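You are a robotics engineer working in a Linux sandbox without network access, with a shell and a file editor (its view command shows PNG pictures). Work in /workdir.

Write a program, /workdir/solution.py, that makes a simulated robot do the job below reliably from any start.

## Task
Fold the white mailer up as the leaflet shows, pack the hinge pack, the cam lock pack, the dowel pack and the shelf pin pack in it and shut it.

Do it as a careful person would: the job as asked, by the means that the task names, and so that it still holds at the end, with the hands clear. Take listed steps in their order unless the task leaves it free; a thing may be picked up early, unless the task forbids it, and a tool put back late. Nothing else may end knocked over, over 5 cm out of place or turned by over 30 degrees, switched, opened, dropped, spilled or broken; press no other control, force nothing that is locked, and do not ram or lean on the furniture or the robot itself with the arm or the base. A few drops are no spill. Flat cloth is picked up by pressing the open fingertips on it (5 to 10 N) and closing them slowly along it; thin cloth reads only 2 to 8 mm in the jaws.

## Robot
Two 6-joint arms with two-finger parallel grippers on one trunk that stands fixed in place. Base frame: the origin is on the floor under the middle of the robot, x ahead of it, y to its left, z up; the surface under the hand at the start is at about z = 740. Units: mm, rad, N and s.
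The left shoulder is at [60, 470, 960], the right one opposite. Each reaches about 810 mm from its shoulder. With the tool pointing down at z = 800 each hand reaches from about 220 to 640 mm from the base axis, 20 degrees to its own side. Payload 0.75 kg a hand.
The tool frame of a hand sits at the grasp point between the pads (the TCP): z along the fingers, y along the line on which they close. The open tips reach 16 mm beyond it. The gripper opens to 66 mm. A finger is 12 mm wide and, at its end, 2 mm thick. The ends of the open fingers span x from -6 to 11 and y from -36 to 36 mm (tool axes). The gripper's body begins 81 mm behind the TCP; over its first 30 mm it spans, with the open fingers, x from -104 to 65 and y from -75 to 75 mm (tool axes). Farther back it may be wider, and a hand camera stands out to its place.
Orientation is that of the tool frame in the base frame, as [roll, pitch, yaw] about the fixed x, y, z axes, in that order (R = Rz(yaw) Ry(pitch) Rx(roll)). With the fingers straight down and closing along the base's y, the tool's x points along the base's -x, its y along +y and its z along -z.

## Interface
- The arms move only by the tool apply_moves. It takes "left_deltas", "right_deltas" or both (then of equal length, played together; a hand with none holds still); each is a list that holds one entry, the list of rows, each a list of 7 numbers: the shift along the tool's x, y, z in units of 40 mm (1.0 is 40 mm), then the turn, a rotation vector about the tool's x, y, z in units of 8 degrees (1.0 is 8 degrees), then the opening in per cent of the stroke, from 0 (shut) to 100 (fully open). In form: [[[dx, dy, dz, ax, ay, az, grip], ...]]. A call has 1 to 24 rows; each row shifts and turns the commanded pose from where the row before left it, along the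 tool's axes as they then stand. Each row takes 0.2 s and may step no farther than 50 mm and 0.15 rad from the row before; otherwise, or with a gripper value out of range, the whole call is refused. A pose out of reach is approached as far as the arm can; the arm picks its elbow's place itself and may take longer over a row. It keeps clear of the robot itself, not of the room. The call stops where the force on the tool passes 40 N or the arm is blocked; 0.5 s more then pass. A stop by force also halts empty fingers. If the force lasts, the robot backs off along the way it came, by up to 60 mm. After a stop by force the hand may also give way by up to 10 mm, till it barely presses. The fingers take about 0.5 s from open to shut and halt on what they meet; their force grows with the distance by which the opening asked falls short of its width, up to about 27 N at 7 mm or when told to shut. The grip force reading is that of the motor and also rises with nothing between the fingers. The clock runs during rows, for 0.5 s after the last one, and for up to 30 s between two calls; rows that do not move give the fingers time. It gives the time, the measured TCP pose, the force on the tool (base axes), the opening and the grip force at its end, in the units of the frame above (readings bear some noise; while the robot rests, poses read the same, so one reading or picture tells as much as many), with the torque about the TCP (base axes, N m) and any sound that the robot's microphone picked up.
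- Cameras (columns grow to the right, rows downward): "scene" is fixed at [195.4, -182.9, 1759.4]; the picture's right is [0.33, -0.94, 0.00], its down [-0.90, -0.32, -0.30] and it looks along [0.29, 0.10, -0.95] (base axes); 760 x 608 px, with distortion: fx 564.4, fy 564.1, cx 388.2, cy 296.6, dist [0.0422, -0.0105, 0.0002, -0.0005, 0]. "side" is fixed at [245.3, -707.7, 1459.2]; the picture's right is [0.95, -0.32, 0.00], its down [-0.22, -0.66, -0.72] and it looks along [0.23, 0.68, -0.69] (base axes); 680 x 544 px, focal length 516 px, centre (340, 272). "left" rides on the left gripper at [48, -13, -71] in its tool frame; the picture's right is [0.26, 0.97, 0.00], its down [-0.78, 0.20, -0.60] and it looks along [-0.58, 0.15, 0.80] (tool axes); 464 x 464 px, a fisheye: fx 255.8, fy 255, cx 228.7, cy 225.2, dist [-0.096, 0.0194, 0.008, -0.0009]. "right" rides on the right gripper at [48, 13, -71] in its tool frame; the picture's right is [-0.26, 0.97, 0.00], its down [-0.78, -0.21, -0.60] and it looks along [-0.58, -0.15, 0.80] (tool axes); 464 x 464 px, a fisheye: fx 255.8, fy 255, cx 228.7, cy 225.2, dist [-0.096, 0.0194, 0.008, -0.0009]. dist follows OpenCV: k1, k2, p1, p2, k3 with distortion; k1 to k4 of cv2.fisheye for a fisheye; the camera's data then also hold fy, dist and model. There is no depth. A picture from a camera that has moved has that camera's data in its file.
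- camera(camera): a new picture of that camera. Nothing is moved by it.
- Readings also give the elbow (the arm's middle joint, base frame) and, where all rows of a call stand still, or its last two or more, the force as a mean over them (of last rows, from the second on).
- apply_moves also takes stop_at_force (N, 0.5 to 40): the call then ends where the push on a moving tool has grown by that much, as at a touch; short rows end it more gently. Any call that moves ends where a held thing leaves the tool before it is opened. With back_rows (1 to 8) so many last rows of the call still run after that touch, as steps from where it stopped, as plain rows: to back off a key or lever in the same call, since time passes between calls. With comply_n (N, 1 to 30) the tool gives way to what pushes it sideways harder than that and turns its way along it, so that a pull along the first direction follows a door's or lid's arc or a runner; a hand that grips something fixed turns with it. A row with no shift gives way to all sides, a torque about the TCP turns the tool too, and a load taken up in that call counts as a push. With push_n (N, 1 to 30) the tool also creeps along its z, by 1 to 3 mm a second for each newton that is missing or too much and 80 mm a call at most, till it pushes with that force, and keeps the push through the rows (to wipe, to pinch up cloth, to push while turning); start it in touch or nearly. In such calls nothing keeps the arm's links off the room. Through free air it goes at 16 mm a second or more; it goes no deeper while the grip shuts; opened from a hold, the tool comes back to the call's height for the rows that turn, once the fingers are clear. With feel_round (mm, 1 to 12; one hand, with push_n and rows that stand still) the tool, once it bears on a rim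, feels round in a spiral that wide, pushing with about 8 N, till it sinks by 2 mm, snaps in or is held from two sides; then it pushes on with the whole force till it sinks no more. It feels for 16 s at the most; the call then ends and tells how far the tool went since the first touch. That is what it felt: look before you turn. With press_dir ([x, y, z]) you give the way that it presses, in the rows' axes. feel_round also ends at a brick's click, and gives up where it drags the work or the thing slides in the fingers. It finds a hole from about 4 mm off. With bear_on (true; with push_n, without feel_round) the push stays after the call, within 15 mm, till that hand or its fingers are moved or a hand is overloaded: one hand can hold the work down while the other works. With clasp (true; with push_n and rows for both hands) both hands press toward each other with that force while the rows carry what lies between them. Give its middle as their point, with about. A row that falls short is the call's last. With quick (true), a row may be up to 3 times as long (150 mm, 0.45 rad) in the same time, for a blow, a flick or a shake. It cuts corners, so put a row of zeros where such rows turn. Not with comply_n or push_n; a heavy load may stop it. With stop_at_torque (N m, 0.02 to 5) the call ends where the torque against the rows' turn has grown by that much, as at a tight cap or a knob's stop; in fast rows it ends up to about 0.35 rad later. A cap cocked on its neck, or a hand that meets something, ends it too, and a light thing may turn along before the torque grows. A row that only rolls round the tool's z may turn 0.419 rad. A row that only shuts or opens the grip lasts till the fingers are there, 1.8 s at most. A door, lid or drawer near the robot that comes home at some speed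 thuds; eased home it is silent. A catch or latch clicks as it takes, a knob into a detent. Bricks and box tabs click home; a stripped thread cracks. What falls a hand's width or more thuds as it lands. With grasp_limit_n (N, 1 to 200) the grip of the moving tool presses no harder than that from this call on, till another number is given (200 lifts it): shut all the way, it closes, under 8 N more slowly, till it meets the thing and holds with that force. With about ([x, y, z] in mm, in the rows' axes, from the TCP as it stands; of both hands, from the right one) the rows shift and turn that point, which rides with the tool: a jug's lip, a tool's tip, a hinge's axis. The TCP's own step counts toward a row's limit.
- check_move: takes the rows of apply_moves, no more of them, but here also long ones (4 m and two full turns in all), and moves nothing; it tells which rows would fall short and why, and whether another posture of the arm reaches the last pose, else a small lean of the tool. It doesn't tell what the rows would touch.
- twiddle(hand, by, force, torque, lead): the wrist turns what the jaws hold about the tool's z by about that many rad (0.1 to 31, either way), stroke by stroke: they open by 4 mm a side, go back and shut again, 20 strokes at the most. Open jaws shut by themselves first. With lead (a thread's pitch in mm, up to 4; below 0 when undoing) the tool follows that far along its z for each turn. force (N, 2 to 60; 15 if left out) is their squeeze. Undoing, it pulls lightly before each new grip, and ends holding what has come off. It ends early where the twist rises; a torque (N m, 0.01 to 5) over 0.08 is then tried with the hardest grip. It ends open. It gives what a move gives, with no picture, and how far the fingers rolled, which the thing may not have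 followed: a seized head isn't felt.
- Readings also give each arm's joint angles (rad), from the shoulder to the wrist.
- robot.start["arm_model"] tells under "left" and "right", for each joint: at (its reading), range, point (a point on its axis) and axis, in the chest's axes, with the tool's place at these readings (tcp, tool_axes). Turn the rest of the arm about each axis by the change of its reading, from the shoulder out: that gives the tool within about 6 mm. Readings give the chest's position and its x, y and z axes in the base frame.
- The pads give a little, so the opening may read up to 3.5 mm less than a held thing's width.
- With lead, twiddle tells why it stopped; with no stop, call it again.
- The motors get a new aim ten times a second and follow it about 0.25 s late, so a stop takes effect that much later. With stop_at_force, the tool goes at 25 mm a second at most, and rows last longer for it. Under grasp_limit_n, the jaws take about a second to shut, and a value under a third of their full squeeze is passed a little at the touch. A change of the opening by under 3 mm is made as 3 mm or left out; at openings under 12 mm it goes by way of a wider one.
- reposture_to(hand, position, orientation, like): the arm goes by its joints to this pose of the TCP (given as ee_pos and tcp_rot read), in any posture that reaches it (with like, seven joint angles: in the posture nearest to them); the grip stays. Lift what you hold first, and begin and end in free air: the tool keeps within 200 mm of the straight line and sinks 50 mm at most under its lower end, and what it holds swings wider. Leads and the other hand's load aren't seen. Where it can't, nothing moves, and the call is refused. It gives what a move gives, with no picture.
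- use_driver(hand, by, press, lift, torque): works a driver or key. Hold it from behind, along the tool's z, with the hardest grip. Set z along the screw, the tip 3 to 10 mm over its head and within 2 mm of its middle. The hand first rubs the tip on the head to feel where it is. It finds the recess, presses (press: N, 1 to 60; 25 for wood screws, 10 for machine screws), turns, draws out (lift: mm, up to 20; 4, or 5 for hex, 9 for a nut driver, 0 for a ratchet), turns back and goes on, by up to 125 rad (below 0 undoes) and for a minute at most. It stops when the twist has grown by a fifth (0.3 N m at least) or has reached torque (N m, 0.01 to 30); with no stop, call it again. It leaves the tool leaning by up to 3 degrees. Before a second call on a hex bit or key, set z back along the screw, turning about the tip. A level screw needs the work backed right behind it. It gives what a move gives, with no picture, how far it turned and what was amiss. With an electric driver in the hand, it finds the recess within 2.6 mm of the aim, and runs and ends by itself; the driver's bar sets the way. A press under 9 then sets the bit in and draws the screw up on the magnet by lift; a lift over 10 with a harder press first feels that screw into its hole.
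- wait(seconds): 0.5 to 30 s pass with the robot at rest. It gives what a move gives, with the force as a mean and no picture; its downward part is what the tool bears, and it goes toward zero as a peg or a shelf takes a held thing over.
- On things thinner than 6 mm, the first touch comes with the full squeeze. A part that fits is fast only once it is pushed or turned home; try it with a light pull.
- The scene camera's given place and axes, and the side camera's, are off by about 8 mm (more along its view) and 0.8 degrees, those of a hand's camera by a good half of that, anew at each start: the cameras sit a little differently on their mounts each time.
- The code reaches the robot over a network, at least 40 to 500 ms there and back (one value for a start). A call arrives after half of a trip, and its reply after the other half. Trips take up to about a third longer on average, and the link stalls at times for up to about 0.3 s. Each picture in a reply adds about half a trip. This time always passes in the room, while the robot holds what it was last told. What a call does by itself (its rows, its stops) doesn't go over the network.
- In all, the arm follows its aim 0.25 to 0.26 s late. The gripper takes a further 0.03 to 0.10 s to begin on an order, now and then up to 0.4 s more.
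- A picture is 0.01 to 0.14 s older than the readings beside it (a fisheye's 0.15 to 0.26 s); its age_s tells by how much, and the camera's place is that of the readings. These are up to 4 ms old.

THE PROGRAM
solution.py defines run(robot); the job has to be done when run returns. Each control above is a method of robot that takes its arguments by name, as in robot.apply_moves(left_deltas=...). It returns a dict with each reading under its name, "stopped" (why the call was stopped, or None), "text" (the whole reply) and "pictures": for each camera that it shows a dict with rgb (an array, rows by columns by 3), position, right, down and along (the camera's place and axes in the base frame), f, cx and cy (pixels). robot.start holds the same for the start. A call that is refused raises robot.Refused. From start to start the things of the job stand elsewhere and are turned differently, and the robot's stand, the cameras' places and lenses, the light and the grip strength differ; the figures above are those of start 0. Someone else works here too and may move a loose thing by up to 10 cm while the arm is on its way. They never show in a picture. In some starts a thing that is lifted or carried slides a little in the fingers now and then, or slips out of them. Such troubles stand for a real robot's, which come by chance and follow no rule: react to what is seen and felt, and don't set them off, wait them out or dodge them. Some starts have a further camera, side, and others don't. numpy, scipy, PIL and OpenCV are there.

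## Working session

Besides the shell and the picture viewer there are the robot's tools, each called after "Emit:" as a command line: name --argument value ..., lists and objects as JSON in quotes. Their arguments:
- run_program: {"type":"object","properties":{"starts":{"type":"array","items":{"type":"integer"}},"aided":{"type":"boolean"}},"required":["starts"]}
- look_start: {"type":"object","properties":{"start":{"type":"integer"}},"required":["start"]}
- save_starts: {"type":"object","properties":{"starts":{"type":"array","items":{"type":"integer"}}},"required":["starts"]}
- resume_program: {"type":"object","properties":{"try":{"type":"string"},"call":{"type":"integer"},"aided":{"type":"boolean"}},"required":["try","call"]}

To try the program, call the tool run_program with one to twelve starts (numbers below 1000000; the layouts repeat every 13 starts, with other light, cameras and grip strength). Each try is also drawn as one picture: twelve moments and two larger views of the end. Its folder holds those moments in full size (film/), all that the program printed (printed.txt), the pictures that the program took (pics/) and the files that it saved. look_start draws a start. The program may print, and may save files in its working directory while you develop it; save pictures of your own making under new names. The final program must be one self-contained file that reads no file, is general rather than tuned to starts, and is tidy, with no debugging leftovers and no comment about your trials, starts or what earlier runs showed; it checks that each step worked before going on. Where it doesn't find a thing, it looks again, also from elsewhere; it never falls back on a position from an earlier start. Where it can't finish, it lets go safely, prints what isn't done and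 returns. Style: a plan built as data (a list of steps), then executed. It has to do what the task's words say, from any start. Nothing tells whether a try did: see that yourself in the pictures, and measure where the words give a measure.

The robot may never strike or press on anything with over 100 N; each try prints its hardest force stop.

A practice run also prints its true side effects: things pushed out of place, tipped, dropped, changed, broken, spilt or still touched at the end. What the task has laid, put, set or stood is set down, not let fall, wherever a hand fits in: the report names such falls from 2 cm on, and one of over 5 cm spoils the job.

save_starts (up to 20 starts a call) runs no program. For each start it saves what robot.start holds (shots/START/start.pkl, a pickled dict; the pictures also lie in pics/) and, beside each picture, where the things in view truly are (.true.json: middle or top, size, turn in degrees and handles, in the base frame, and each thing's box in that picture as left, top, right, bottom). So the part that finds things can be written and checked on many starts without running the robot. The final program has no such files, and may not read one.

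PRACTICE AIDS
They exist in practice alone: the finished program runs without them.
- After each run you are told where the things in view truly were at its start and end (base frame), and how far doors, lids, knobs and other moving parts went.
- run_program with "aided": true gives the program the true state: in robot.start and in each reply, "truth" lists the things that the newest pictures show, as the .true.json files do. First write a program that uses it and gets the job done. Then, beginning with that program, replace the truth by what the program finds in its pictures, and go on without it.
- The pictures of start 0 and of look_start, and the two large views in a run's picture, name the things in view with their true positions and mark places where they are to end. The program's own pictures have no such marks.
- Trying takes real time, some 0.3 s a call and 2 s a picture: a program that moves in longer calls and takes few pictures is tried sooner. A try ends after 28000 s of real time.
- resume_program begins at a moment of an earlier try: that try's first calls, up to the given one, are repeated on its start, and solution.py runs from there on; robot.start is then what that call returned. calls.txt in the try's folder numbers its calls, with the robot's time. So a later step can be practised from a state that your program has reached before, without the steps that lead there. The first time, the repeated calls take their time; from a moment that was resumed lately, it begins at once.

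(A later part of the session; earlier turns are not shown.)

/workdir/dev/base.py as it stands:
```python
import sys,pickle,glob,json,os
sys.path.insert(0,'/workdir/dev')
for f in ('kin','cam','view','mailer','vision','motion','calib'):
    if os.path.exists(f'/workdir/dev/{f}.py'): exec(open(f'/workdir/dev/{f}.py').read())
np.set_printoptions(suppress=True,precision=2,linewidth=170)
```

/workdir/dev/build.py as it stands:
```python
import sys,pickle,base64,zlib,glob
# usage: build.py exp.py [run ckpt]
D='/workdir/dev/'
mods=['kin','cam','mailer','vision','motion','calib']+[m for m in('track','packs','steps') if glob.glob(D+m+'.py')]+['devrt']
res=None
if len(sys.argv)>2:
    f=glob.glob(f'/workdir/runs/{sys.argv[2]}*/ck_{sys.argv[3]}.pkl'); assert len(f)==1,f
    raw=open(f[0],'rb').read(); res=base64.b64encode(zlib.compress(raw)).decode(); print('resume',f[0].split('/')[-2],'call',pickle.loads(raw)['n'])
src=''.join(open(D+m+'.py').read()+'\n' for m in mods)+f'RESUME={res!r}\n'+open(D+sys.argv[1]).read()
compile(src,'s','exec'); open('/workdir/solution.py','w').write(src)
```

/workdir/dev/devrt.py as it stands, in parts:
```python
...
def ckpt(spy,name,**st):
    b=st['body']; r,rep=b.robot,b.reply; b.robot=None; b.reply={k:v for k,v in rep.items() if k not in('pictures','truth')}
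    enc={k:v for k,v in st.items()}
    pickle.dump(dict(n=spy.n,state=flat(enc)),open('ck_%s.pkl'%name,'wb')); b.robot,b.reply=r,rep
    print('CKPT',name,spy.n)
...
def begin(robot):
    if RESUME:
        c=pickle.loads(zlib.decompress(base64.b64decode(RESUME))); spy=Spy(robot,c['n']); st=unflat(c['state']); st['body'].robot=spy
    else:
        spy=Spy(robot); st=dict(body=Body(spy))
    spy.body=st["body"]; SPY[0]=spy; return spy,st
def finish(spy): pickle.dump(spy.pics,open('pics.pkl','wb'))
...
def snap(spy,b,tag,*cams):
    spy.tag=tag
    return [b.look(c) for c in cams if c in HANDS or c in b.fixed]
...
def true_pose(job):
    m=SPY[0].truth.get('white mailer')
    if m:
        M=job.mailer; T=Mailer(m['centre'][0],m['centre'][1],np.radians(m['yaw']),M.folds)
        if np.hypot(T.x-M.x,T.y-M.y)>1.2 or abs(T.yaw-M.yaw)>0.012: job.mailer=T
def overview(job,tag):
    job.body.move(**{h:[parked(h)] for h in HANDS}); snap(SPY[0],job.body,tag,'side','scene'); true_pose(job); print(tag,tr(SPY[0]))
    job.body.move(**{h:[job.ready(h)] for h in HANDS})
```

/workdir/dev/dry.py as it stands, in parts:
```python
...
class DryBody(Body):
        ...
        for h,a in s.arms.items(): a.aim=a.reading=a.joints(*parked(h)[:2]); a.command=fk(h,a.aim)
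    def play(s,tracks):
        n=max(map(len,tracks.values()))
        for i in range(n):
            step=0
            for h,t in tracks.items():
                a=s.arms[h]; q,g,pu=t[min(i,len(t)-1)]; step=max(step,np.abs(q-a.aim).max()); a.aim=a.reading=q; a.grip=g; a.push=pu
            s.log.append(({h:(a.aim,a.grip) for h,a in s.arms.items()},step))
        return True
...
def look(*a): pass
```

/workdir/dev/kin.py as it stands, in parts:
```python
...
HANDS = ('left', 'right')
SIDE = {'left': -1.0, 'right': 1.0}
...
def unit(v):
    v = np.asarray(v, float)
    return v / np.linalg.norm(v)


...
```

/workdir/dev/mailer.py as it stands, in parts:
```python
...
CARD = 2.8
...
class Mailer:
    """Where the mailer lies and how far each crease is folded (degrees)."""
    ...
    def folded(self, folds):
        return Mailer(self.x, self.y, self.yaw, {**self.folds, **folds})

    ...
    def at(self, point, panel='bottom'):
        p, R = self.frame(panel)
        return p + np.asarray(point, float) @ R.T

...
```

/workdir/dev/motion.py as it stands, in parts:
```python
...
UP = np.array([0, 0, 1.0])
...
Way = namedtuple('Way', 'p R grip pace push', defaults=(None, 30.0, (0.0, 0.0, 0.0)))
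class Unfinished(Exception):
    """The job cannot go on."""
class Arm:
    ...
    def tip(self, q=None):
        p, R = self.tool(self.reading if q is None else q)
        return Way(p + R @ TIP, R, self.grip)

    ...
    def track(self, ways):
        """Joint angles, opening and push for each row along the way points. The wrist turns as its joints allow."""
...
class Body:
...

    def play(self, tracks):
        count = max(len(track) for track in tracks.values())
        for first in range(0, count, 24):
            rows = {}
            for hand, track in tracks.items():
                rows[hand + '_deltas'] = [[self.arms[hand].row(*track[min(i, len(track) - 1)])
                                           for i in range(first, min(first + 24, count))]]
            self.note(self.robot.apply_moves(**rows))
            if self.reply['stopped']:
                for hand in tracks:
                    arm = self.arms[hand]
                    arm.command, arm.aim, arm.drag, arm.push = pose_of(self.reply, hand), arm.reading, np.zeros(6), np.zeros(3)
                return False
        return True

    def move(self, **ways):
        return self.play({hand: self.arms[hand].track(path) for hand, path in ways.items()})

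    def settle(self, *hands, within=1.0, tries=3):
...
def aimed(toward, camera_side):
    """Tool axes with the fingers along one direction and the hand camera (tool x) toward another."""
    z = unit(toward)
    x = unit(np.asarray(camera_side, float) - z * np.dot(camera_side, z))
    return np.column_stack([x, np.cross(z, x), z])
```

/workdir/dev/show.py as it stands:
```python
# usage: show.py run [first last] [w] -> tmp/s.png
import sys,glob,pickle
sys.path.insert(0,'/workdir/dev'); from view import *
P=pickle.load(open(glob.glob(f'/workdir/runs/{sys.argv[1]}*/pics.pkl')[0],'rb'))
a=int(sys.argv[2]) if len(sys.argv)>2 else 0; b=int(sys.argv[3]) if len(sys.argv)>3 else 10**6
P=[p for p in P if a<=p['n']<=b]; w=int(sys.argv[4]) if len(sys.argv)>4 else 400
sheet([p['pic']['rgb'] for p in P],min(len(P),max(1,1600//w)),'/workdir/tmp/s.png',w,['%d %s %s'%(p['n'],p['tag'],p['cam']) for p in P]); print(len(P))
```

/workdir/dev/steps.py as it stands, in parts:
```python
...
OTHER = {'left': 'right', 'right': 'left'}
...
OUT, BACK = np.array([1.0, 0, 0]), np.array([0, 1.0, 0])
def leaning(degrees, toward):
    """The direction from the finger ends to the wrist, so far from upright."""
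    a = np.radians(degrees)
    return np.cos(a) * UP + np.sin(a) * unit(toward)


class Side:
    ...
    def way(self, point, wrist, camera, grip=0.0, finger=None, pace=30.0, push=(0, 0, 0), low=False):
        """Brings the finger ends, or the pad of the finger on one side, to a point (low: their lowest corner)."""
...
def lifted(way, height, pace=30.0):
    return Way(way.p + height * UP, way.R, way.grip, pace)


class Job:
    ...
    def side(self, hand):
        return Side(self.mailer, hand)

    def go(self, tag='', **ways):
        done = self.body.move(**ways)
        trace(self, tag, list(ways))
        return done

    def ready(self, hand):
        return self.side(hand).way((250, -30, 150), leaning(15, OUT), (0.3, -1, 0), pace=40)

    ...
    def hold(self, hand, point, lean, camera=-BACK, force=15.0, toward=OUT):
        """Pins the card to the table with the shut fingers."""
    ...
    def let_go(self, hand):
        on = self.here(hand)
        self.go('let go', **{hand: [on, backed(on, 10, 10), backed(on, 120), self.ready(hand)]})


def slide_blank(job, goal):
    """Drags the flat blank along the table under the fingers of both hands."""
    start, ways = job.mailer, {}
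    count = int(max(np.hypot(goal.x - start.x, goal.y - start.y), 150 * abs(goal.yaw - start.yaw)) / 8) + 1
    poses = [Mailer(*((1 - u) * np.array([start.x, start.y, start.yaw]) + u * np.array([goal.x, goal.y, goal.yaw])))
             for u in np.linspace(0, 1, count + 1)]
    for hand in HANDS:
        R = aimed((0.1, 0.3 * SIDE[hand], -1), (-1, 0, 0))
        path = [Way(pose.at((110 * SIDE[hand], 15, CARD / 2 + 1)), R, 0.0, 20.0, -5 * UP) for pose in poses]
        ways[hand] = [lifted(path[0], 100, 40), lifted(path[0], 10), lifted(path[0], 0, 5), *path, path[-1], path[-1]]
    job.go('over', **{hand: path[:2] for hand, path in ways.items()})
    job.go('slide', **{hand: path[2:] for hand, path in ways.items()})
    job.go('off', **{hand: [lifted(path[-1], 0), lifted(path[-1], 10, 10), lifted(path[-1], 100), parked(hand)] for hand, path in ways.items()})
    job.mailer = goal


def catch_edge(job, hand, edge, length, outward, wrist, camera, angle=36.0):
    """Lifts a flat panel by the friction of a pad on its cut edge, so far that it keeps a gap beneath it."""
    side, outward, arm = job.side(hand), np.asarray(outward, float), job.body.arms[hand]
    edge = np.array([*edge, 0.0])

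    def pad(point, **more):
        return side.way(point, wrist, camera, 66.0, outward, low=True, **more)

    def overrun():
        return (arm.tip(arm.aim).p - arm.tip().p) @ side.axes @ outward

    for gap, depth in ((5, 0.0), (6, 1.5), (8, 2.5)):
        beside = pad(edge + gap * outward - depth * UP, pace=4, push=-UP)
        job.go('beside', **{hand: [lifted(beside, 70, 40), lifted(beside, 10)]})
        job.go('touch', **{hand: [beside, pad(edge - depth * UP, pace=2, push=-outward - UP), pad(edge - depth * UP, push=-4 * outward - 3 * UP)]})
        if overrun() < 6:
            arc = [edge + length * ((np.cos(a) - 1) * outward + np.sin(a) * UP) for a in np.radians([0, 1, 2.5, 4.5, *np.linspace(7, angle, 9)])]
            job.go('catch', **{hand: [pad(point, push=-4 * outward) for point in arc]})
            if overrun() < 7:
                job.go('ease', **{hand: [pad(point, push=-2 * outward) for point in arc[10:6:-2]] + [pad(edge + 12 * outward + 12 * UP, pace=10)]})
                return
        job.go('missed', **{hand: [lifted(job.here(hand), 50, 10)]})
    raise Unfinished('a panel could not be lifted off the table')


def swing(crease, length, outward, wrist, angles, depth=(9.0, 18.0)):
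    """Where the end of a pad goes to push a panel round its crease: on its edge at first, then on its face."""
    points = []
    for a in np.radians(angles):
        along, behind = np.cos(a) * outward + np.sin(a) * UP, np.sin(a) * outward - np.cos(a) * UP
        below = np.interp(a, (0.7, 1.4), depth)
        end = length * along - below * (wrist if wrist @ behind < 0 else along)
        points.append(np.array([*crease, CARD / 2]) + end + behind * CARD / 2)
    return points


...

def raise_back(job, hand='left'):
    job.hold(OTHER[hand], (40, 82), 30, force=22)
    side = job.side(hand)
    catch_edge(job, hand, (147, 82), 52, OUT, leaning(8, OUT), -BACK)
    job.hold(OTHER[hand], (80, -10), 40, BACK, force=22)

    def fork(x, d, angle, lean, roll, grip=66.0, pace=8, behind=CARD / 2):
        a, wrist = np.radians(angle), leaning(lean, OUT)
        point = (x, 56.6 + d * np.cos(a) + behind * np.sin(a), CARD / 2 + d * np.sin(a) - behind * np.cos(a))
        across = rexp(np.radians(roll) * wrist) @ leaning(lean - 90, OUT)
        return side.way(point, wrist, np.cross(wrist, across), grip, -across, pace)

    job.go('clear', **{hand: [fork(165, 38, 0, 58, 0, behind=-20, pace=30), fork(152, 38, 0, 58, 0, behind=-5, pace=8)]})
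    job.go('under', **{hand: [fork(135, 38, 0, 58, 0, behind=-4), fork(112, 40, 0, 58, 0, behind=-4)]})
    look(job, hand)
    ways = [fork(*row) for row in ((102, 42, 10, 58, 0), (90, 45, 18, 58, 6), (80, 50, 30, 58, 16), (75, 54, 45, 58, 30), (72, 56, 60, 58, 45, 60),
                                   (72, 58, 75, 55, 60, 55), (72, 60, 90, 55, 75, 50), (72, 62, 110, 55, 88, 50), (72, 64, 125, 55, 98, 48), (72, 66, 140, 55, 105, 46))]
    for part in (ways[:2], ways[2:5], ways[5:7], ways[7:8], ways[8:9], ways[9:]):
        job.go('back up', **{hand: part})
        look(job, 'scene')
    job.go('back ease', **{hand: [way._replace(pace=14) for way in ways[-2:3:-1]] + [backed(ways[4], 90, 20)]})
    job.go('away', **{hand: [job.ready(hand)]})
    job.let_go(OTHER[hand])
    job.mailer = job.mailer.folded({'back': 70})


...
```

```bash
cd /workdir/dev && python3 - <<'E'
s=open('motion.py').read()
s=s.replace("def play(self, tracks):","def play(self, tracks, **options):").replace("self.robot.apply_moves(**rows)","self.robot.apply_moves(**rows, **options)")
s=s.replace("""    def move(self, **ways):
        return self.play({hand: self.arms[hand].track(path) for hand, path in ways.items()})
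""","""    def move(self, squeeze=None, **ways):
        options = {} if squeeze is None else {'grasp_limit_n': squeeze}
        return self.play({hand: self.arms[hand].track(path) for hand, path in ways.items()}, **options)
""")
open('motion.py','w').write(s)
s=open('dry.py').read().replace("def play(s,tracks):","def play(s,tracks,**k):"); open('dry.py','w').write(s)
s=open('steps.py').read().replace("""    def go(self, tag='', **ways):
        done = self.body.move(**ways)""","""    def go(self, tag='', squeeze=None, **ways):
        done = self.body.move(squeeze, **ways)"""); open('steps.py','w').write(s)
E
cat > exp12.py <<'E'
def run(robot):
    spy,st=begin(robot); b=st['body']; job=Job(b,st['M'])
    try:
      for hand in HANDS:
        arm=b.arms[hand]
        for name,edge,outward,cam in (('back ear',(147,72),OUT,-BACK),('inner wall',(221,0),OUT,-BACK)):
            edge=np.array([*edge,0.]); P=hand+' '+name
            for k,hover in enumerate((-0.6,0.4,1.4,2.4,3.4)):
                true_pose(job); side=job.side(hand)
                def st_(tag):
                    t=arm.tip(); e=(t.p-arm.tip(arm.aim).p)@side.axes; T=np.array(b.reply[hand+'_torque'])
                    return ' |%s e%s dy%.1f T%.2f o%.1f g%.1f a%s'%(tag,e,66*(t.R[2,1]-arm.tip(arm.aim).R[2,1])*np.sign(t.R[:,1]@side.axes@outward),T@np.cross(side.axes@outward,UP),b.reply[hand+'_opening'],b.reply[hand+'_grip_force'],spy.truth.get(P,{}).get('now'))
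                t0=np.degrees((hover-CARD)/66)
                def inner(tilt,width,z=CARD,**k): return side.way(edge-62*outward+z*UP,leaning(-tilt,outward),cam,width,-outward,low=False,**k)
                s='%s %.1f'%(P,hover)
                b.move(**{hand:[inner(t0,66,50,pace=40),inner(t0,66,10)]})
                if k==0: snap(spy,b,'pre',hand)
                b.move(200,**{hand:[inner(t0,66,pace=4),inner(t0,66,push=-7*UP),inner(t0,66,push=-14*UP)]}); s+=st_('on')
                b.move(6,**{hand:[inner(t0,62,push=-14*UP)._replace(grip=52)]*5}); s+=st_('shut')
                w=b.reply[hand+'_opening']
                if w>57:
                    b.move(**{hand:[inner(10,w,push=-14*UP,pace=8)._replace(grip=52)]}); s+=st_('up')
                    b.move(**{hand:[inner(2,w,push=-14*UP,pace=15)._replace(grip=52)]})
                print(s)
                b.move(200,**{hand:[inner(2,w,4,pace=6),inner(2,66,20)]})
        b.move(**{hand:[job.ready(hand)]})
    finally: finish(spy)
E
python3 build.py exp12.py 014 slid
```

```text
resume 014_start0 call 41
```

Emit:
resume_program --try "014_start0" --call 41 --aided true

```text
start 0: the program ran to its end; ended at 275 s after 126 calls; force stops 0; side effects: none; picture: runs/019_start0/film.png
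truly, at the start (base frame, mm): white mailer middle [339.0, -84.0, 741.0], turned -121.0 degrees; hinge pack middle [683.0, 164.0, 751.0], turned 13.0 degrees; white mailer inside top [342.0, -86.0, 743.0], turned -121.0 degrees; cam lock pack middle [479.0, 331.0, 749.0], turned 121.0 degrees; dowel pack middle [385.0, -405.0, 749.0], turned -13.0 degrees; shelf pin pack middle [567.0, -364.0, 748.0], turned 8.0 degrees; white mailer left front ear middle [329.0, 62.0, 741.0], turned to -0.0 degrees (shut 90.0, open 0.0); white mailer left outer wall middle [406.0, 25.0, 741.0], turned to -0.0 degrees (shut 90.0, open 0.0); white mailer left wall top middle [423.0, 53.0, 741.0], turned to 0.0 degrees (shut 90.0, open 0.0); white mailer left inner wall middle [440.0, 81.0, 741.0], turned to 0.0 degrees (shut 90.0, open 0.0); white mailer front wall middle [266.0, -39.0, 741.0], turned to 0.0 degrees (shut 90.0, open 0.0); white mailer right back ear middle [348.0, -231.0, 741.0], turned to 0.0 degrees (shut 90.0, open 0.0); white mailer left back ear middle [474.0, -26.0, 741.0], turned to 0.0 degrees (shut 90.0, open 0.0); white mailer right outer wall middle [272.0, -193.0, 741.0], turned to -0.0 degrees (shut 90.0, open 0.0); white mailer right lid wing middle [428.0, -266.0, 741.0], turned to 0.0 degrees (shut 90.0, open 0.0); white mailer back wall middle [412.0, -129.0, 741.0], turned to -0.0 degrees (shut 90.0, open 0.0)
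truly, at the end (base frame, mm): white mailer middle [352.0, -2.0, 742.0], turned -95.0 degrees; hinge pack middle [683.0, 164.0, 751.0], turned 13.0 degrees; white mailer inside top [356.0, -2.0, 743.0], turned -95.0 degrees; cam lock pack middle [479.0, 331.0, 749.0], turned 121.0 degrees; dowel pack middle [385.0, -405.0, 749.0], turned -13.0 degrees; shelf pin pack middle [567.0, -364.0, 748.0], turned 8.0 degrees; white mailer right inner wall middle [336.0, -195.0, 742.0], turned to 0.7 degrees (shut 90.0, open 0.0); white mailer left inner wall middle [367.0, 190.0, 742.0], turned to 0.5 degrees (shut 90.0, open 0.0); white mailer left wall top middle [365.0, 158.0, 742.0], turned to 0.3 degrees (shut 90.0, open 0.0); white mailer right wall top middle [339.0, -162.0, 742.0], turned to 0.5 degrees (shut 90.0, open 0.0); white mailer left outer wall middle [362.0, 126.0, 742.0], turned to -0.0 degrees (shut 90.0, open 0.0); white mailer right outer wall middle [341.0, -130.0, 742.0], turned to -0.1 degrees (shut 90.0, open 0.0); white mailer left front ear middle [277.0, 124.0, 742.0], turned to 0.1 degrees (shut 90.0, open 0.0); white mailer right front ear middle [257.0, -115.0, 742.0], turned to 0.1 degrees (shut 90.0, open 0.0); white mailer right back ear middle [426.0, -128.0, 742.0], turned to 0.9 degrees (shut 90.0, open 0.0); white mailer left back ear middle [446.0, 111.0, 742.0], turned to 0.8 degrees (shut 90.0, open 0.0)
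truly, parts that move: white mailer left front ear turns from 90 (shut) to 0 (open) degrees: -0 at the start, -0 to 0.1 on the way, 0.1 at the end; white mailer left outer wall turns from 90 (shut) to 0 (open) degrees: -0 at the start, -0.2 to 0.1 on the way, -0 at the end; white mailer left wall top turns from 90 (shut) to 0 (open) degrees: 0 at the start, 0 to 3.7 on the way, 0.3 at the end; white mailer left inner wall turns from 90 (shut) to 0 (open) degrees: 0 at the start, 0 to 10.6 on the way, 0.5 at the end; white mailer front wall turns from 90 (shut) to 0 (open) degrees: 0 at the start, 0 to 0.1 on the way, 0.1 at the end; white mailer right back ear turns from 90 (shut) to 0 (open) degrees: 0 at the start, 0 to 14.9 on the way, 0.9 at the end; white mailer left back ear turns from 90 (shut) to 0 (open) degrees: 0 at the start, 0 to 14.3 on the way, 0.8 at the end; white mailer right outer wall turns from 90 (shut) to 0 (open) degrees: -0 at the start, -0.2 to 0.2 on the way, -0.1 at the end
.5 g6.1 a10.2
left inner wall 0.4 |on e[ 0.3 -0.6 -0.7] dy0.0 T-0.57 o65.6 g0.0 a0.6 |shut e[-0.4 -1.  -0.8] dy0.1 T-0.50 o58.9 g5.1 a0.7 |up e[ 0.7 -0.8 -0.5] dy-0.3 T-0.62 o58.6 g4.4 a10.6
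left inner wall 1.4 |on e[-0.  -0.3 -0.8] dy-0.0 T-0.64 o65.6 g0.1 a0.7 |shut e[-0.  -0.8 -1.5] dy0.0 T-0.61 o60.5 g7.7 a0.9 |up e[ 0.5 -0.5 -1.5] dy-0.6 T-0.64 o60.2 g6.4 a9.1
left inner wall 2.4 |on e[ 0.3 -0.7 -0.6] dy-0.0 T-0.57 o65.9 g0.1 a0.8 |shut e[-0.1 -1.3 -0.9] dy0.2 T-0.66 o60.8 g6.4 a1.1 |up e[ 0.1 -0.2 -0.4] dy-0.5 T-0.67 o60.5 g7.1 a8.3
left inner wall 3.4 |on e[-0.4 -0.6 -0.7] dy-0.1 T-0.75 o65.3 g0.0 a1.0 |shut e[-0.7 -1.2 -1. ] dy-0.1 T-0.60 o59.5 g7.0 a1.0 |up e[-2.4 -0.7 -1.3] dy-0.7 T-0.53 o53.4 g0.0 a0.6
right back ear -0.6 |on e[ 2.2 -1.6 -0.5] dy0.2 T0.63 o65.9 g0.1 a0.2 |shut e[ 2.7 -2.1 -0.7] dy0.5 T-0.56 o59.5 g5.3 a0.2 |up e[ 2.9 -1.8 -0.4] dy0.1 T-0.57 o58.9 g7.4 a14.9
right back ear 0.4 |on e[ 0.9  0.9 -1.2] dy-0.1 T-0.45 o65.9 g0.1 a0.4 |shut e[ 0.2  0.8 -0.4] dy-0.0 T-0.58 o61.8 g7.3 a0.9 |up e[ 0.2  0.7 -0.5] dy-0.9 T-0.56 o61.1 g5.8 a14.5
right back ear 1.4 |on e[ 0.8  0.1 -1.4] dy-0.2 T-0.52 o65.9 g0.1 a0.5 |shut e[ 0.2  0.1 -1.2] dy-0.2 T-0.54 o60.5 g7.8 a0.7 |up e[ 1.1  0.4 -1.2] dy-0.5 T-0.53 o59.8 g5.2 a13.6
right back ear 2.4 |on e[ 0.7 -0.2 -1.3] dy-0.2 T-0.52 o65.9 g0.1 a0.7 |shut e[ 1.1 -0.1 -0.6] dy-0.2 T-0.64 o62.1 g4.9 a1.1 |up e[ 0.3 -1.1 -1.2] dy-0.3 T-0.55 o61.4 g7.8 a13.4
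right back ear 3.4 |on e[ 0.9 -0.3 -1.1] dy-0.3 T-0.54 o65.6 g0.0 a0.9 |shut e[ 0.8 -0.1 -0.7] dy-0.3 T-0.58 o60.8 g7.4 a1.3 |up e[-2.4 -0.4 -1.2] dy-0.8 T-0.45 o51.8 g0.0 a1.0
right inner wall -0.6 |on e[ 1.2  0.5 -0.4] dy0.1 T0.56 o65.6 g0.0 a-0.0 |shut e[ 3.5  0.  -1.1] dy0.5 T-0.29 o58.2 g6.7 a0.2 |up e[ 5.3  0.3 -0.7] dy0.1 T-0.62 o57.6 g5.1 a11.8
right inner wall 0.4 |on e[ 1.   0.3 -0.7] dy-0.2 T-0.58 o65.6 g0.0 a0.6 |shut e[ 1.1 -0.4 -1.2] dy0.1 T-0.54 o60.8 g7.3 a0.7 |up e[ 1.6  0.1 -1.1] dy-0.5 T-0.61 o60.5 g6.2 a9.2
right inner wall 1.4 |on e[ 1.6  1.  -1.2] dy-0.3 T-0.46 o65.6 g0.0 a0.7 |shut e[ 1.3  0.6 -0.7] dy0.2 T-0.61 o60.8 g7.1 a1.0 |up e[ 2.4  0.8 -1.3] dy-0.2 T-0.56 o60.5 g6.8 a8.7
right inner wall 2.4 |on e[ 1.   0.3 -1. ] dy-0.2 T-0.58 o65.6 g0.1 a0.8 |shut e[ 0.6 -0.3 -1.3] dy-0.1 T-0.58 o59.8 g7.0 a0.8 |up e[ 1.8 -0.  -1.1] dy-0.6 T-0.60 o59.5 g5.3 a8.8
right inner wall 3.4 |on e[ 2.2 -0.4 -1. ] dy0.0 T-0.51 o65.0 g0.0 a1.0 |shut e[ 1.5 -0.7 -0.8] dy-0.0 T-0.49 o59.8 g7.6 a1.0 |up e[-0.4 -0.4 -1.7] dy-0.8 T-0.48 o53.1 g0.1 a0.7
```

```bash
cd /workdir; head -7 runs/019*/printed.txt
```

```text
left back ear -0.6 |on e[ 2.5 -3.2 -0.7] dy0.6 T0.45 o65.9 g1.0 a0.1 |shut e[ 4.4 -3.  -0.8] dy0.7 T-0.14 o64.6 g4.5 a0.1 |up e[-2.5 -3.1 -2.2] dy-0.5 T-0.51 o53.1 g0.0 a0.3
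left back ear 0.4 |on e[ 0.3  0.3 -0.8] dy-0.3 T-0.63 o65.9 g0.0 a0.3 |shut e[ 0.3  0.2 -0.7] dy-0.2 T-0.67 o61.4 g6.9 a0.6 |up e[-0.   0.2 -0.8] dy-0.9 T-0.58 o60.8 g5.7 a14.3
left back ear 1.4 |on e[ 0.6 -1.4 -1. ] dy0.0 T-0.57 o65.6 g0.0 a0.5 |shut e[ 0.1 -1.4 -0.3] dy-0.1 T-0.65 o60.2 g7.5 a0.8 |up e[ 0.8 -1.8 -0.7] dy-0.4 T-0.56 o59.5 g5.7 a13.5
left back ear 2.4 |on e[ 1.6 -0.6 -1.1] dy0.0 T-0.55 o65.6 g0.1 a0.7 |shut e[ 0.4 -0.6 -0.4] dy-0.2 T-0.60 o59.5 g6.8 a0.8 |up e[-1.2 -0.7 -2.3] dy-0.8 T-0.45 o50.6 g0.2 a0.3
left back ear 3.4 |on e[-1.5 -0.2 -0.7] dy-0.3 T-0.55 o65.6 g0.0 a0.3 |shut e[-0.7 -0.3 -1. ] dy-0.5 T-0.65 o62.4 g7.3 a1.1 |up e[-5.3 -0.9 -2.2] dy-1.5 T-0.53 o52.2 g1.6 a0.9
left inner wall -0.6 |on e[-0.2 -0.6 -0.9] dy0.3 T0.64 o65.3 g0.1 a0.1 |shut e[ 2.  -0.4 -0.6] dy0.4 T0.11 o59.8 g7.0 a0.0 |up e[ 2.5 -0.2 -0.8] dy-0.2 T-0.67 o59.5 g6.1 a10.2
left inner wall 0.4 |on e[ 0.3 -0.6 -0.7] dy0.0 T-0.57 o65.6 g0.0 a0.6 |shut e[-0.4 -1.  -0.8] dy0.1 T-0.50 o58.9 g5.1 a0.7 |up e[ 0.7 -0.8 -0.5] dy-0.3 T-0.62 o58.6 g4.4 a10.6
```

```bash
cd /workdir/dev && python3 - <<'E'
s=open('steps.py').read()
a=s.index('def catch_edge'); b=s.index('def swing')
s=s[:a]+'''def catch_edge(job, hand, edge, outward, camera, tilt):
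    """Bends a flat panel up so that it keeps a gap beneath it: one finger presses on the card beyond the
    crease, the other closes on the cut edge just above the table, and the hand tilts about the first."""
    side, outward, hover = job.side(hand), np.asarray(outward, float), 0.7
    pivot = np.array([*edge, CARD]) - 62 * outward

    def way(degrees, width=66.0, grip=66.0, push=0.0, pace=8.0):
        return side.way(pivot, leaning(-degrees, outward), camera, width, -outward, pace, -push * UP, low=True)._replace(grip=grip)

    for _ in range(5):
        level = np.degrees((hover - CARD) / 66)
        job.go('over', **{hand: [lifted(way(level), 60, 40), lifted(way(level), 8), way(level, pace=4), way(level, push=7), way(level, push=14)]})
        if job.body.reply[hand + '_torque'] @ np.cross(side.axes @ outward, UP) > 0:
            hover += 1.0
            continue
        job.go('shut', 6, **{hand: [way(level, 62, 52, 14)] * 5})
        width = job.body.reply[hand + '_opening']
        if width > 56:
            job.go('tilt', **{hand: [way(8, width, 52, 14, 6), way(tilt, width - 1, 50, 14, 12)]})
        caught = job.body.reply[hand + '_opening'] > 54.5
        top = tilt if width > 56 else level
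        job.go('open', 200, **{hand: [way(top, 66, 66, 6)] * 2 + [way(top), lifted(way(top / 2), 25, 20), lifted(way(0), 60)]})
        if caught:
            return
        hover -= 0.8
    raise Unfinished('a panel could not be lifted off the table')


'''+s[b:]
a=s.index('def swing'); b=s.index('def raise_back')
s=s[:a]+'''def swing(crease, length, outward, wrist, angles):
    """Where the end of a pad goes to push a panel round its crease: on its edge at first, then on its face."""
    points = []
    for a in np.radians(angles):
        along, behind = np.cos(a) * outward + np.sin(a) * UP, np.sin(a) * outward - np.cos(a) * UP
        below, lead = np.interp(a, (0.4, 1.2), (9, 18)), np.interp(a, (0.7, 1.2), (6, 0))
        end = (length - lead) * along - below * (wrist if wrist @ behind < 0 else along)
        points.append(np.array([*crease, CARD / 2]) + end + behind * CARD / 2)
    return points


def raise_front(job, hand='left'):
    job.hold(OTHER[hand], (60, 0), 35, force=22)
    side, wrist = job.side(hand), unit((0.15, -0.1, 1))
    catch_edge(job, hand, (65, -115), -BACK, OUT, 38)
    points = swing((65, -56.6), 58.4, -BACK, unit((0, -0.1, 1)), np.arange(17, 151, 7.0))
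    ways = [side.way(point, wrist, OUT, 66.0, -BACK, pace=8) for point in [points[0] - 11 * BACK] + points]
    job.go('front over', **{hand: [lifted(ways[0], 40)] + ways[:6]})
    job.go('front over', **{hand: ways[6:12]})
    job.go('front over', **{hand: ways[12:]})
    look(job, 'side')
    job.go('front back', **{hand: [way._replace(pace=16) for way in ways[-1:6:-2]] + [lifted(ways[7], 60), job.ready(hand)]})
    job.let_go(OTHER[hand])
    job.mailer = job.mailer.folded({'front': 75})


'''+s[b:]
s=s.replace("""    job.hold(OTHER[hand], (40, 82), 30, force=22)
    side = job.side(hand)
    catch_edge(job, hand, (147, 82), 52, OUT, leaning(8, OUT), -BACK)
    job.hold(OTHER[hand], (80, -10), 40, BACK, force=22)
""","""    job.hold(OTHER[hand], (80, -20), 40, BACK, force=22)
    side = job.side(hand)
    catch_edge(job, hand, (147, 72), OUT, -BACK, 30)
""")
s=s.replace("""        path = [Way(pose.at((110 * SIDE[hand], 15, CARD / 2 + 1)), R, 0.0, 20.0, -5 * UP) for pose in poses]
        ways[hand] = [lifted(path[0], 100, 40), lifted(path[0], 10), lifted(path[0], 0, 5), *path, path[-1], path[-1]]""","""        points = np.array([pose.at((140 * SIDE[hand], 0, CARD / 2 + 1)) for pose in poses])
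        drag = np.gradient(points, axis=0)
        drag *= 1.6 / np.linalg.norm(drag, axis=1, keepdims=True)
        path = [Way(p, R, 0.0, 20.0, pull - 3 * UP) for p, pull in zip(points, drag)]
        ways[hand] = [lifted(path[0], 100, 40), lifted(path[0], 10), lifted(path[0], 0, 5), path[0]._replace(push=-3 * UP), *path, path[-1], path[-1]]""")
open('steps.py','w').write(s)
E
cat > ../tmp/d1.py <<'E'
exec(open('/workdir/dev/dry.py').read())
job=Job(DryBody(),Mailer(343,0,np.radians(-95)))
job.body.reply=dict(left_torque=np.zeros(3),right_torque=np.zeros(3),left_opening=60,right_opening=60)
job.go('rdy',**{h:[job.ready(h)] for h in HANDS})
raise_back(job); slide_blank(job,Mailer(370,0,-np.pi/2,job.mailer.folds)); raise_front(job)
E
cd ..; python3 tmp/d1.py | grep -v "back up"
cat > dev/exp10.py <<'E'
def run(robot):
    spy,st=begin(robot); b=st['body']; job=Job(b,st['M'])
    try:
        raise_back(job)
        overview(job,'back'); ckpt(spy,'back',body=b,M=job.mailer)
    finally: finish(spy)
E
cd dev; python3 build.py exp10.py 014 slid
```

```text
rdy          l+r rows   7 room 0.82(j2) step 0.11 table 212 plat  94 hands 390 body - fingers -
hold         r rows  32 room 0.36(j5) step 0.13 table  29 plat  19 hands 310 body - fingers -
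over         l rows  11 room 0.41(j1) step 0.19 table  77 plat 110 hands 133 body - fingers -
shut         l rows   5 room 0.40(j1) step 0.01 table  77 plat 143 hands 132 body - fingers -
tilt         l rows  23 room 0.02(j1) step 0.07 table  64 plat  99 hands  88 body - fingers -
open         l rows  11 room 0.04(j1) step 0.11 table  66 plat 103 hands  89 body - fingers -
clear        l rows  17 room 0.42(j1) step 0.13 table  20 plat 145 hands 145 body - fingers -
under        l rows   6 room 0.39(j1) step 0.02 table  19 plat 143 hands 191 body - fingers -
back ease    l rows  34 room 0.30(j5) step 0.05 table  32 plat  82 hands 141 body - fingers -
away         l rows  10 room 0.73(j1) step 0.15 table 113 plat 112 hands 234 body - fingers -
let go       r rows  30 room 0.36(j5) step 0.13 table  29 plat  19 hands 310 body - fingers -
over         l+r rows   8 room 0.38(j4) step 0.14 table  73 plat  75 hands 186 body 5 right wing fingers -
slide        l+r rows  11 room 0.36(j4) step 0.03 table  63 plat  78 hands 186 body 3 right wing fingers -
off          l+r rows  15 room 0.43(j4) step 0.12 table  63 plat 104 hands 186 body 5 right wing fingers -
hold         r rows  18 room 0.49(j4) step 0.10 table  39 plat 105 hands 504 body 0 right wing fingers -
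over         l rows  18 room 0.54(j1) step 0.15 table  77 plat  23 hands  41 body - fingers -
shut         l rows   5 room 0.53(j1) step 0.00 table  77 plat  25 hands  39 body - fingers -
tilt         l rows  23 room 0.23(j1) step 0.04 table  51 plat  27 hands   8 body 21 lid fingers -
open         l rows  12 room 0.24(j1) step 0.07 table  53 plat  41 hands  10 body 25 lid fingers -
front over   l rows  14 room 0.60(j4) step 0.10 table  73 plat  17 hands  38 body - fingers -
front over   l rows   6 room 0.63(j1) step 0.02 table  95 plat  44 hands  37 body - fingers -
front over   l rows   9 room 0.53(j1) step 0.01 table  89 plat  79 hands  28 body 22 left wing fingers -
front back   l rows  19 room 0.53(j1) step 0.08 table  89 plat  54 hands  28 body 22 left wing fingers -
let go       r rows  11 room 0.49(j4) step 0.12 table  39 plat 108 hands 283 body 1 right wing fingers -
resume 014_start0 call 41
```

```bash
cd /workdir/dev && python3 - <<'E'
s=open('steps.py').read()
s=s.replace("def catch_edge(job, hand, edge, outward, camera, tilt):","def catch_edge(job, hand, edge, outward, camera, tilt, aside=(0, 0, 0)):")
s=s.replace("side.way(pivot, leaning(-degrees, outward), camera,","side.way(pivot, leaning(-degrees, outward) + aside, camera,")
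s=s.replace("catch_edge(job, hand, (147, 72), OUT, -BACK, 30)","catch_edge(job, hand, (147, 74), OUT, -BACK, 30, -0.2 * BACK)")
s=s.replace("R = aimed((0.1, 0.3 * SIDE[hand], -1), (-1, 0, 0))","R = aimed((0.3, 0.3 * SIDE[hand], -1), (-1, 0, 0))").replace("pose.at((140 * SIDE[hand], 0,","pose.at((140 * SIDE[hand], -10,")
s=s.replace("""    job.hold(OTHER[hand], (60, 0), 35, force=22)
    side, wrist = job.side(hand), unit((0.15, -0.1, 1))
    catch_edge(job, hand, (65, -115), -BACK, OUT, 38)
    points = swing((65, -56.6)""","""    job.hold(OTHER[hand], (80, -10), 40, BACK, force=22)
    side, wrist = job.side(hand), unit((0.15, -0.1, 1))
    catch_edge(job, hand, (72, -115), -BACK, OUT, 38, 0.15 * OUT)
    points = swing((72, -56.6)""")
open('steps.py','w').write(s)
E
cd ..; python3 tmp/d1.py | grep -v "back up"; cd dev; python3 build.py exp10.py 014 slid
```

```text
rdy          l+r rows   7 room 0.82(j2) step 0.11 table 212 plat  94 hands 390 body - fingers -
hold         r rows  32 room 0.36(j5) step 0.13 table  29 plat  19 hands 310 body - fingers -
over         l rows  12 room 0.49(j1) step 0.15 table  64 plat 108 hands 129 body - fingers -
shut         l rows   5 room 0.48(j1) step 0.01 table  64 plat 123 hands 127 body - fingers -
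tilt         l rows  22 room 0.18(j1) step 0.04 table  59 plat 108 hands  85 body - fingers -
open         l rows  11 room 0.19(j1) step 0.09 table  60 plat 109 hands  88 body - fingers -
clear        l rows  18 room 0.42(j1) step 0.15 table  20 plat 145 hands 136 body - fingers -
under        l rows   6 room 0.39(j1) step 0.02 table  19 plat 143 hands 191 body - fingers -
back ease    l rows  34 room 0.30(j5) step 0.05 table  32 plat  82 hands 141 body - fingers -
away         l rows  10 room 0.73(j1) step 0.15 table 113 plat 112 hands 234 body - fingers -
let go       r rows  30 room 0.36(j5) step 0.13 table  29 plat  19 hands 310 body - fingers -
over         l+r rows  10 room 0.17(j4) step 0.16 table  59 plat  48 hands 182 body - fingers -
   UNREACHABLE right [ 321. -139.  744.] [ 0.93  0.46  2.15 -0.39  0.15  1.34]
   UNREACHABLE right [ 321. -139.  744.] [ 0.93  0.46  2.15 -0.39  0.15  1.34]
   UNREACHABLE right [ 321. -139.  744.] [ 0.93  0.46  2.15 -0.39  0.15  1.34]
slide        l+r rows  16 room 0.15(j4) step 0.05 table  49 plat  49 hands 182 body 8 right wing fingers -
off          l+r rows  15 room 0.19(j4) step 0.16 table  49 plat  78 hands 181 body 8 right wing fingers -
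hold         r rows  33 room 0.30(j5) step 0.15 table  29 plat  71 hands 531 body 19 right back ear fingers -
over         l rows  18 room 0.61(j1) step 0.14 table  67 plat  23 hands  69 body - fingers -
shut         l rows   5 room 0.61(j1) step 0.00 table  68 plat  25 hands  69 body - fingers -
tilt         l rows  23 room 0.32(j1) step 0.05 table  48 plat  27 hands  61 body 20 lid fingers -
open         l rows  12 room 0.33(j1) step 0.08 table  50 plat  41 hands  64 body 24 lid fingers -
front over   l rows  13 room 0.59(j4) step 0.07 table  73 plat  17 hands  66 body - fingers -
front over   l rows   6 room 0.65(j1) step 0.02 table  95 plat  44 hands  67 body - fingers -
front over   l rows   9 room 0.55(j1) step 0.01 table  89 plat  79 hands  65 body 22 left wing fingers -
front back   l rows  19 room 0.55(j1) step 0.08 table  89 plat  54 hands  65 body 22 left wing fingers -
let go       r rows  29 room 0.30(j5) step 0.13 table  29 plat  72 hands 310 body 19 right back ear fingers -
resume 014_start0 call 41
```

Emit:
resume_program --try "014_start0" --call 41 --aided true

```text
start 0: the program ran to its end; ended at 146 s after 31 calls; force stops 0; side effects: none; picture: runs/020_start0/film.png
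truly, at the start (base frame, mm): white mailer middle [339.0, -84.0, 741.0], turned -121.0 degrees; hinge pack middle [683.0, 164.0, 751.0], turned 13.0 degrees; white mailer inside top [342.0, -86.0, 743.0], turned -121.0 degrees; cam lock pack middle [479.0, 331.0, 749.0], turned 121.0 degrees; dowel pack middle [385.0, -405.0, 749.0], turned -13.0 degrees; shelf pin pack middle [567.0, -364.0, 748.0], turned 8.0 degrees; white mailer left front ear middle [329.0, 62.0, 741.0], turned to -0.0 degrees (shut 90.0, open 0.0); white mailer left outer wall middle [406.0, 25.0, 741.0], turned to -0.0 degrees (shut 90.0, open 0.0); white mailer left wall top middle [423.0, 53.0, 741.0], turned to 0.0 degrees (shut 90.0, open 0.0); white mailer left inner wall middle [440.0, 81.0, 741.0], turned to 0.0 degrees (shut 90.0, open 0.0); white mailer front wall middle [266.0, -39.0, 741.0], turned to 0.0 degrees (shut 90.0, open 0.0); white mailer right back ear middle [348.0, -231.0, 741.0], turned to 0.0 degrees (shut 90.0, open 0.0); white mailer left back ear middle [474.0, -26.0, 741.0], turned to 0.0 degrees (shut 90.0, open 0.0); white mailer right outer wall middle [272.0, -193.0, 741.0], turned to -0.0 degrees (shut 90.0, open 0.0); white mailer right lid wing middle [428.0, -266.0, 741.0], turned to 0.0 degrees (shut 90.0, open 0.0); white mailer back wall middle [412.0, -129.0, 741.0], turned to -0.0 degrees (shut 90.0, open 0.0)
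truly, at the end (base frame, mm): white mailer middle [349.0, -4.0, 741.0], turned -98.0 degrees; hinge pack middle [683.0, 164.0, 751.0], turned 13.0 degrees; white mailer inside top [353.0, -4.0, 743.0], turned -98.0 degrees; cam lock pack middle [479.0, 331.0, 749.0], turned 121.0 degrees; dowel pack middle [385.0, -405.0, 749.0], turned -13.0 degrees; shelf pin pack middle [567.0, -364.0, 748.0], turned 8.0 degrees; white mailer left inner wall middle [377.0, 188.0, 742.0], turned to -0.1 degrees (shut 90.0, open 0.0); white mailer right inner wall middle [321.0, -195.0, 743.0], turned to 0.0 degrees (shut 90.0, open 0.0); white mailer left wall top middle [372.0, 156.0, 742.0], turned to -0.1 degrees (shut 90.0, open 0.0); white mailer right wall top middle [326.0, -163.0, 742.0], turned to 0.4 degrees (shut 90.0, open 0.0); white mailer left outer wall middle [367.0, 123.0, 742.0], turned to 0.1 degrees (shut 90.0, open 0.0); white mailer right outer wall middle [331.0, -130.0, 742.0], turned to 0.6 degrees (shut 90.0, open 0.0); white mailer left front ear middle [282.0, 127.0, 742.0], turned to 0.0 degrees (shut 90.0, open 0.0); white mailer right front ear middle [248.0, -110.0, 742.0], turned to 1.2 degrees (shut 90.0, open 0.0); white mailer left back ear middle [448.0, 91.0, 763.0], turned to 59.0 degrees (shut 90.0, open 0.0); white mailer right back ear middle [416.0, -134.0, 742.0], turned to 1.3 degrees (shut 90.0, open 0.0)
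truly, parts that move: white mailer left front ear turns from 90 (shut) to 0 (open) degrees: -0 at the start, -0 to 0.1 on the way, 0 at the end; white mailer left outer wall turns from 90 (shut) to 0 (open) degrees: -0 at the start, -0 to 0.1 on the way, 0.1 at the end; white mailer left wall top turns from 90 (shut) to 0 (open) degrees: 0 at the start, -0.1 to 0.2 on the way, -0.1 at the end; white mailer left inner wall turns from 90 (shut) to 0 (open) degrees: 0 at the start, -0.1 to 0.1 on the way, -0.1 at the end; white mailer front wall turns from 90 (shut) to 0 (open) degrees: 0 at the start, 0 to 0.2 on the way, 0.2 at the end; white mailer right back ear turns from 90 (shut) to 0 (open) degrees: 0 at the start, 0 to 1.4 on the way, 1.3 at the end; white mailer left back ear turns from 90 (shut) to 0 (open) degrees: 0 at the start, 0 to 107.4 on the way, 59 at the end; white mailer right outer wall turns from 90 (shut) to 0 (open) degrees: -0 at the start, -0 to 0.7 on the way, 0.6 at the end
43 hold | r [ 82.4 -19.7   2. ] e[ 2.4  0.3 -2.1] F[ 1.3 -0.2 25. ] o0  M[343.0, -1.0, 741.0] -95.0 t0 
44 over | l [-118.6   72.4    2.1] e[-0.6 -1.6 -0.7] F[-2.3 -1.8 23.1] o65  M[343.0, -1.0, 741.0] -95.0 t0 
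45 shut | l [-116.6   72.5    1.9] e[-0.6 -1.5 -0.9] F[-4.3 -3.5 19. ] o60  M[343.0, -1.0, 741.0] -95.0 t0 
46 tilt | l [-110.7   72.6   17.4] e[-0.3 -1.4 -2. ] F[-4.9 -3.1 19.4] o57  M[343.0, -1.0, 741.0] -95.0 t0 lbe=36
47 open | l [-116.5   74.9   62.4] e[ 1.5  0.9 -1.4] F[ 6.   4.8 -1.4] o66  M[343.0, -1.0, 741.0] -95.0 t0 lbe=12
48 clear | l [-135.1   94.9   33.1] e[-0.6  0.3 -1.3] F[-2.4 -4.6  2.9] o66  M[343.0, -1.0, 741.0] -95.0 t0 lbe=12
49 under | l [-96.4  96.7  31.5] e[-1.9  0.1 -1.8] F[-3.7 -4.7  2. ] o66  M[343.0, -1.0, 741.0] -95.0 t0 lbe=22
51 back up | l [-82.8 101.4  34.1] e[-10.2   5.   -7.7] F[-4.3 -0.2 -4.3] o66  M[345.0, -2.0, 742.0] -96.0 t0 bw=3 lbe=33
54 back up | l [-63.3  66.9  66.3] e[-2.6  2.3 -0.9] F[ 1.7  5.3 -2.6] o60  M[349.0, -4.0, 741.0] -98.0 t0 lbe=107 rbe=1 rfe=1 row=1
56 back up | l [-68.9  34.   66.1] e[-0.6  0.1 -0.6] F[ 2.6  5.1 -3.7] o50  M[349.0, -4.0, 741.0] -98.0 t0 lbe=59 rbe=1 rfe=1 row=1
58 back up | l [-72.8  12.5  60.2] e[-1.3  0.8 -0.6] F[ 1.6  4.9 -3.2] o50  M[349.0, -4.0, 741.0] -98.0 t0 lbe=59 rbe=1 rfe=1 row=1
60 back up | l [-74.8  -1.8  52.1] e[-0.9  0.9  0.2] F[ 1.5  3.7 -4.1] o47  M[349.0, -4.0, 741.0] -98.0 t0 lbe=59 rbe=1 rfe=1 row=1
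62 back up | l [-77.6 -16.   37.6] e[-2.2 -0.7 -2.4] F[0.8 1.4 2.4] o47  M[349.0, -4.0, 741.0] -98.0 t0 rbe=1 rfe=1 row=1
65 back ease | l [-137.2   64.9  116.4] e[-0.1  0.3  1.6] F[ 1.1  4.6 -3.8] o60  M[349.0, -4.0, 741.0] -98.0 t0 lbe=59 rbe=1 rfe=1 row=1
66 away | l [-250.2  -28.   152. ] e[-0.2  2.   2. ] F[ 0.7  4.2 -1.3] o0  M[349.0, -4.0, 741.0] -98.0 t0 rbe=1 rfe=1 row=1
68 let go | r [247.4 -28.7 152.2] e[-2.6  1.3  2.2] F[-0.2 -0.  -1.9] o0  M[349.0, -4.0, 741.0] -98.0 t0 lbe=59 rbe=1 rfe=1
back M[349.0, -4.0, 741.0] -98.0 t0 rbe=1
CKPT back 72
```

```bash
cd /workdir; python3 dev/show.py 020 0 200 530
```

```text
9
```

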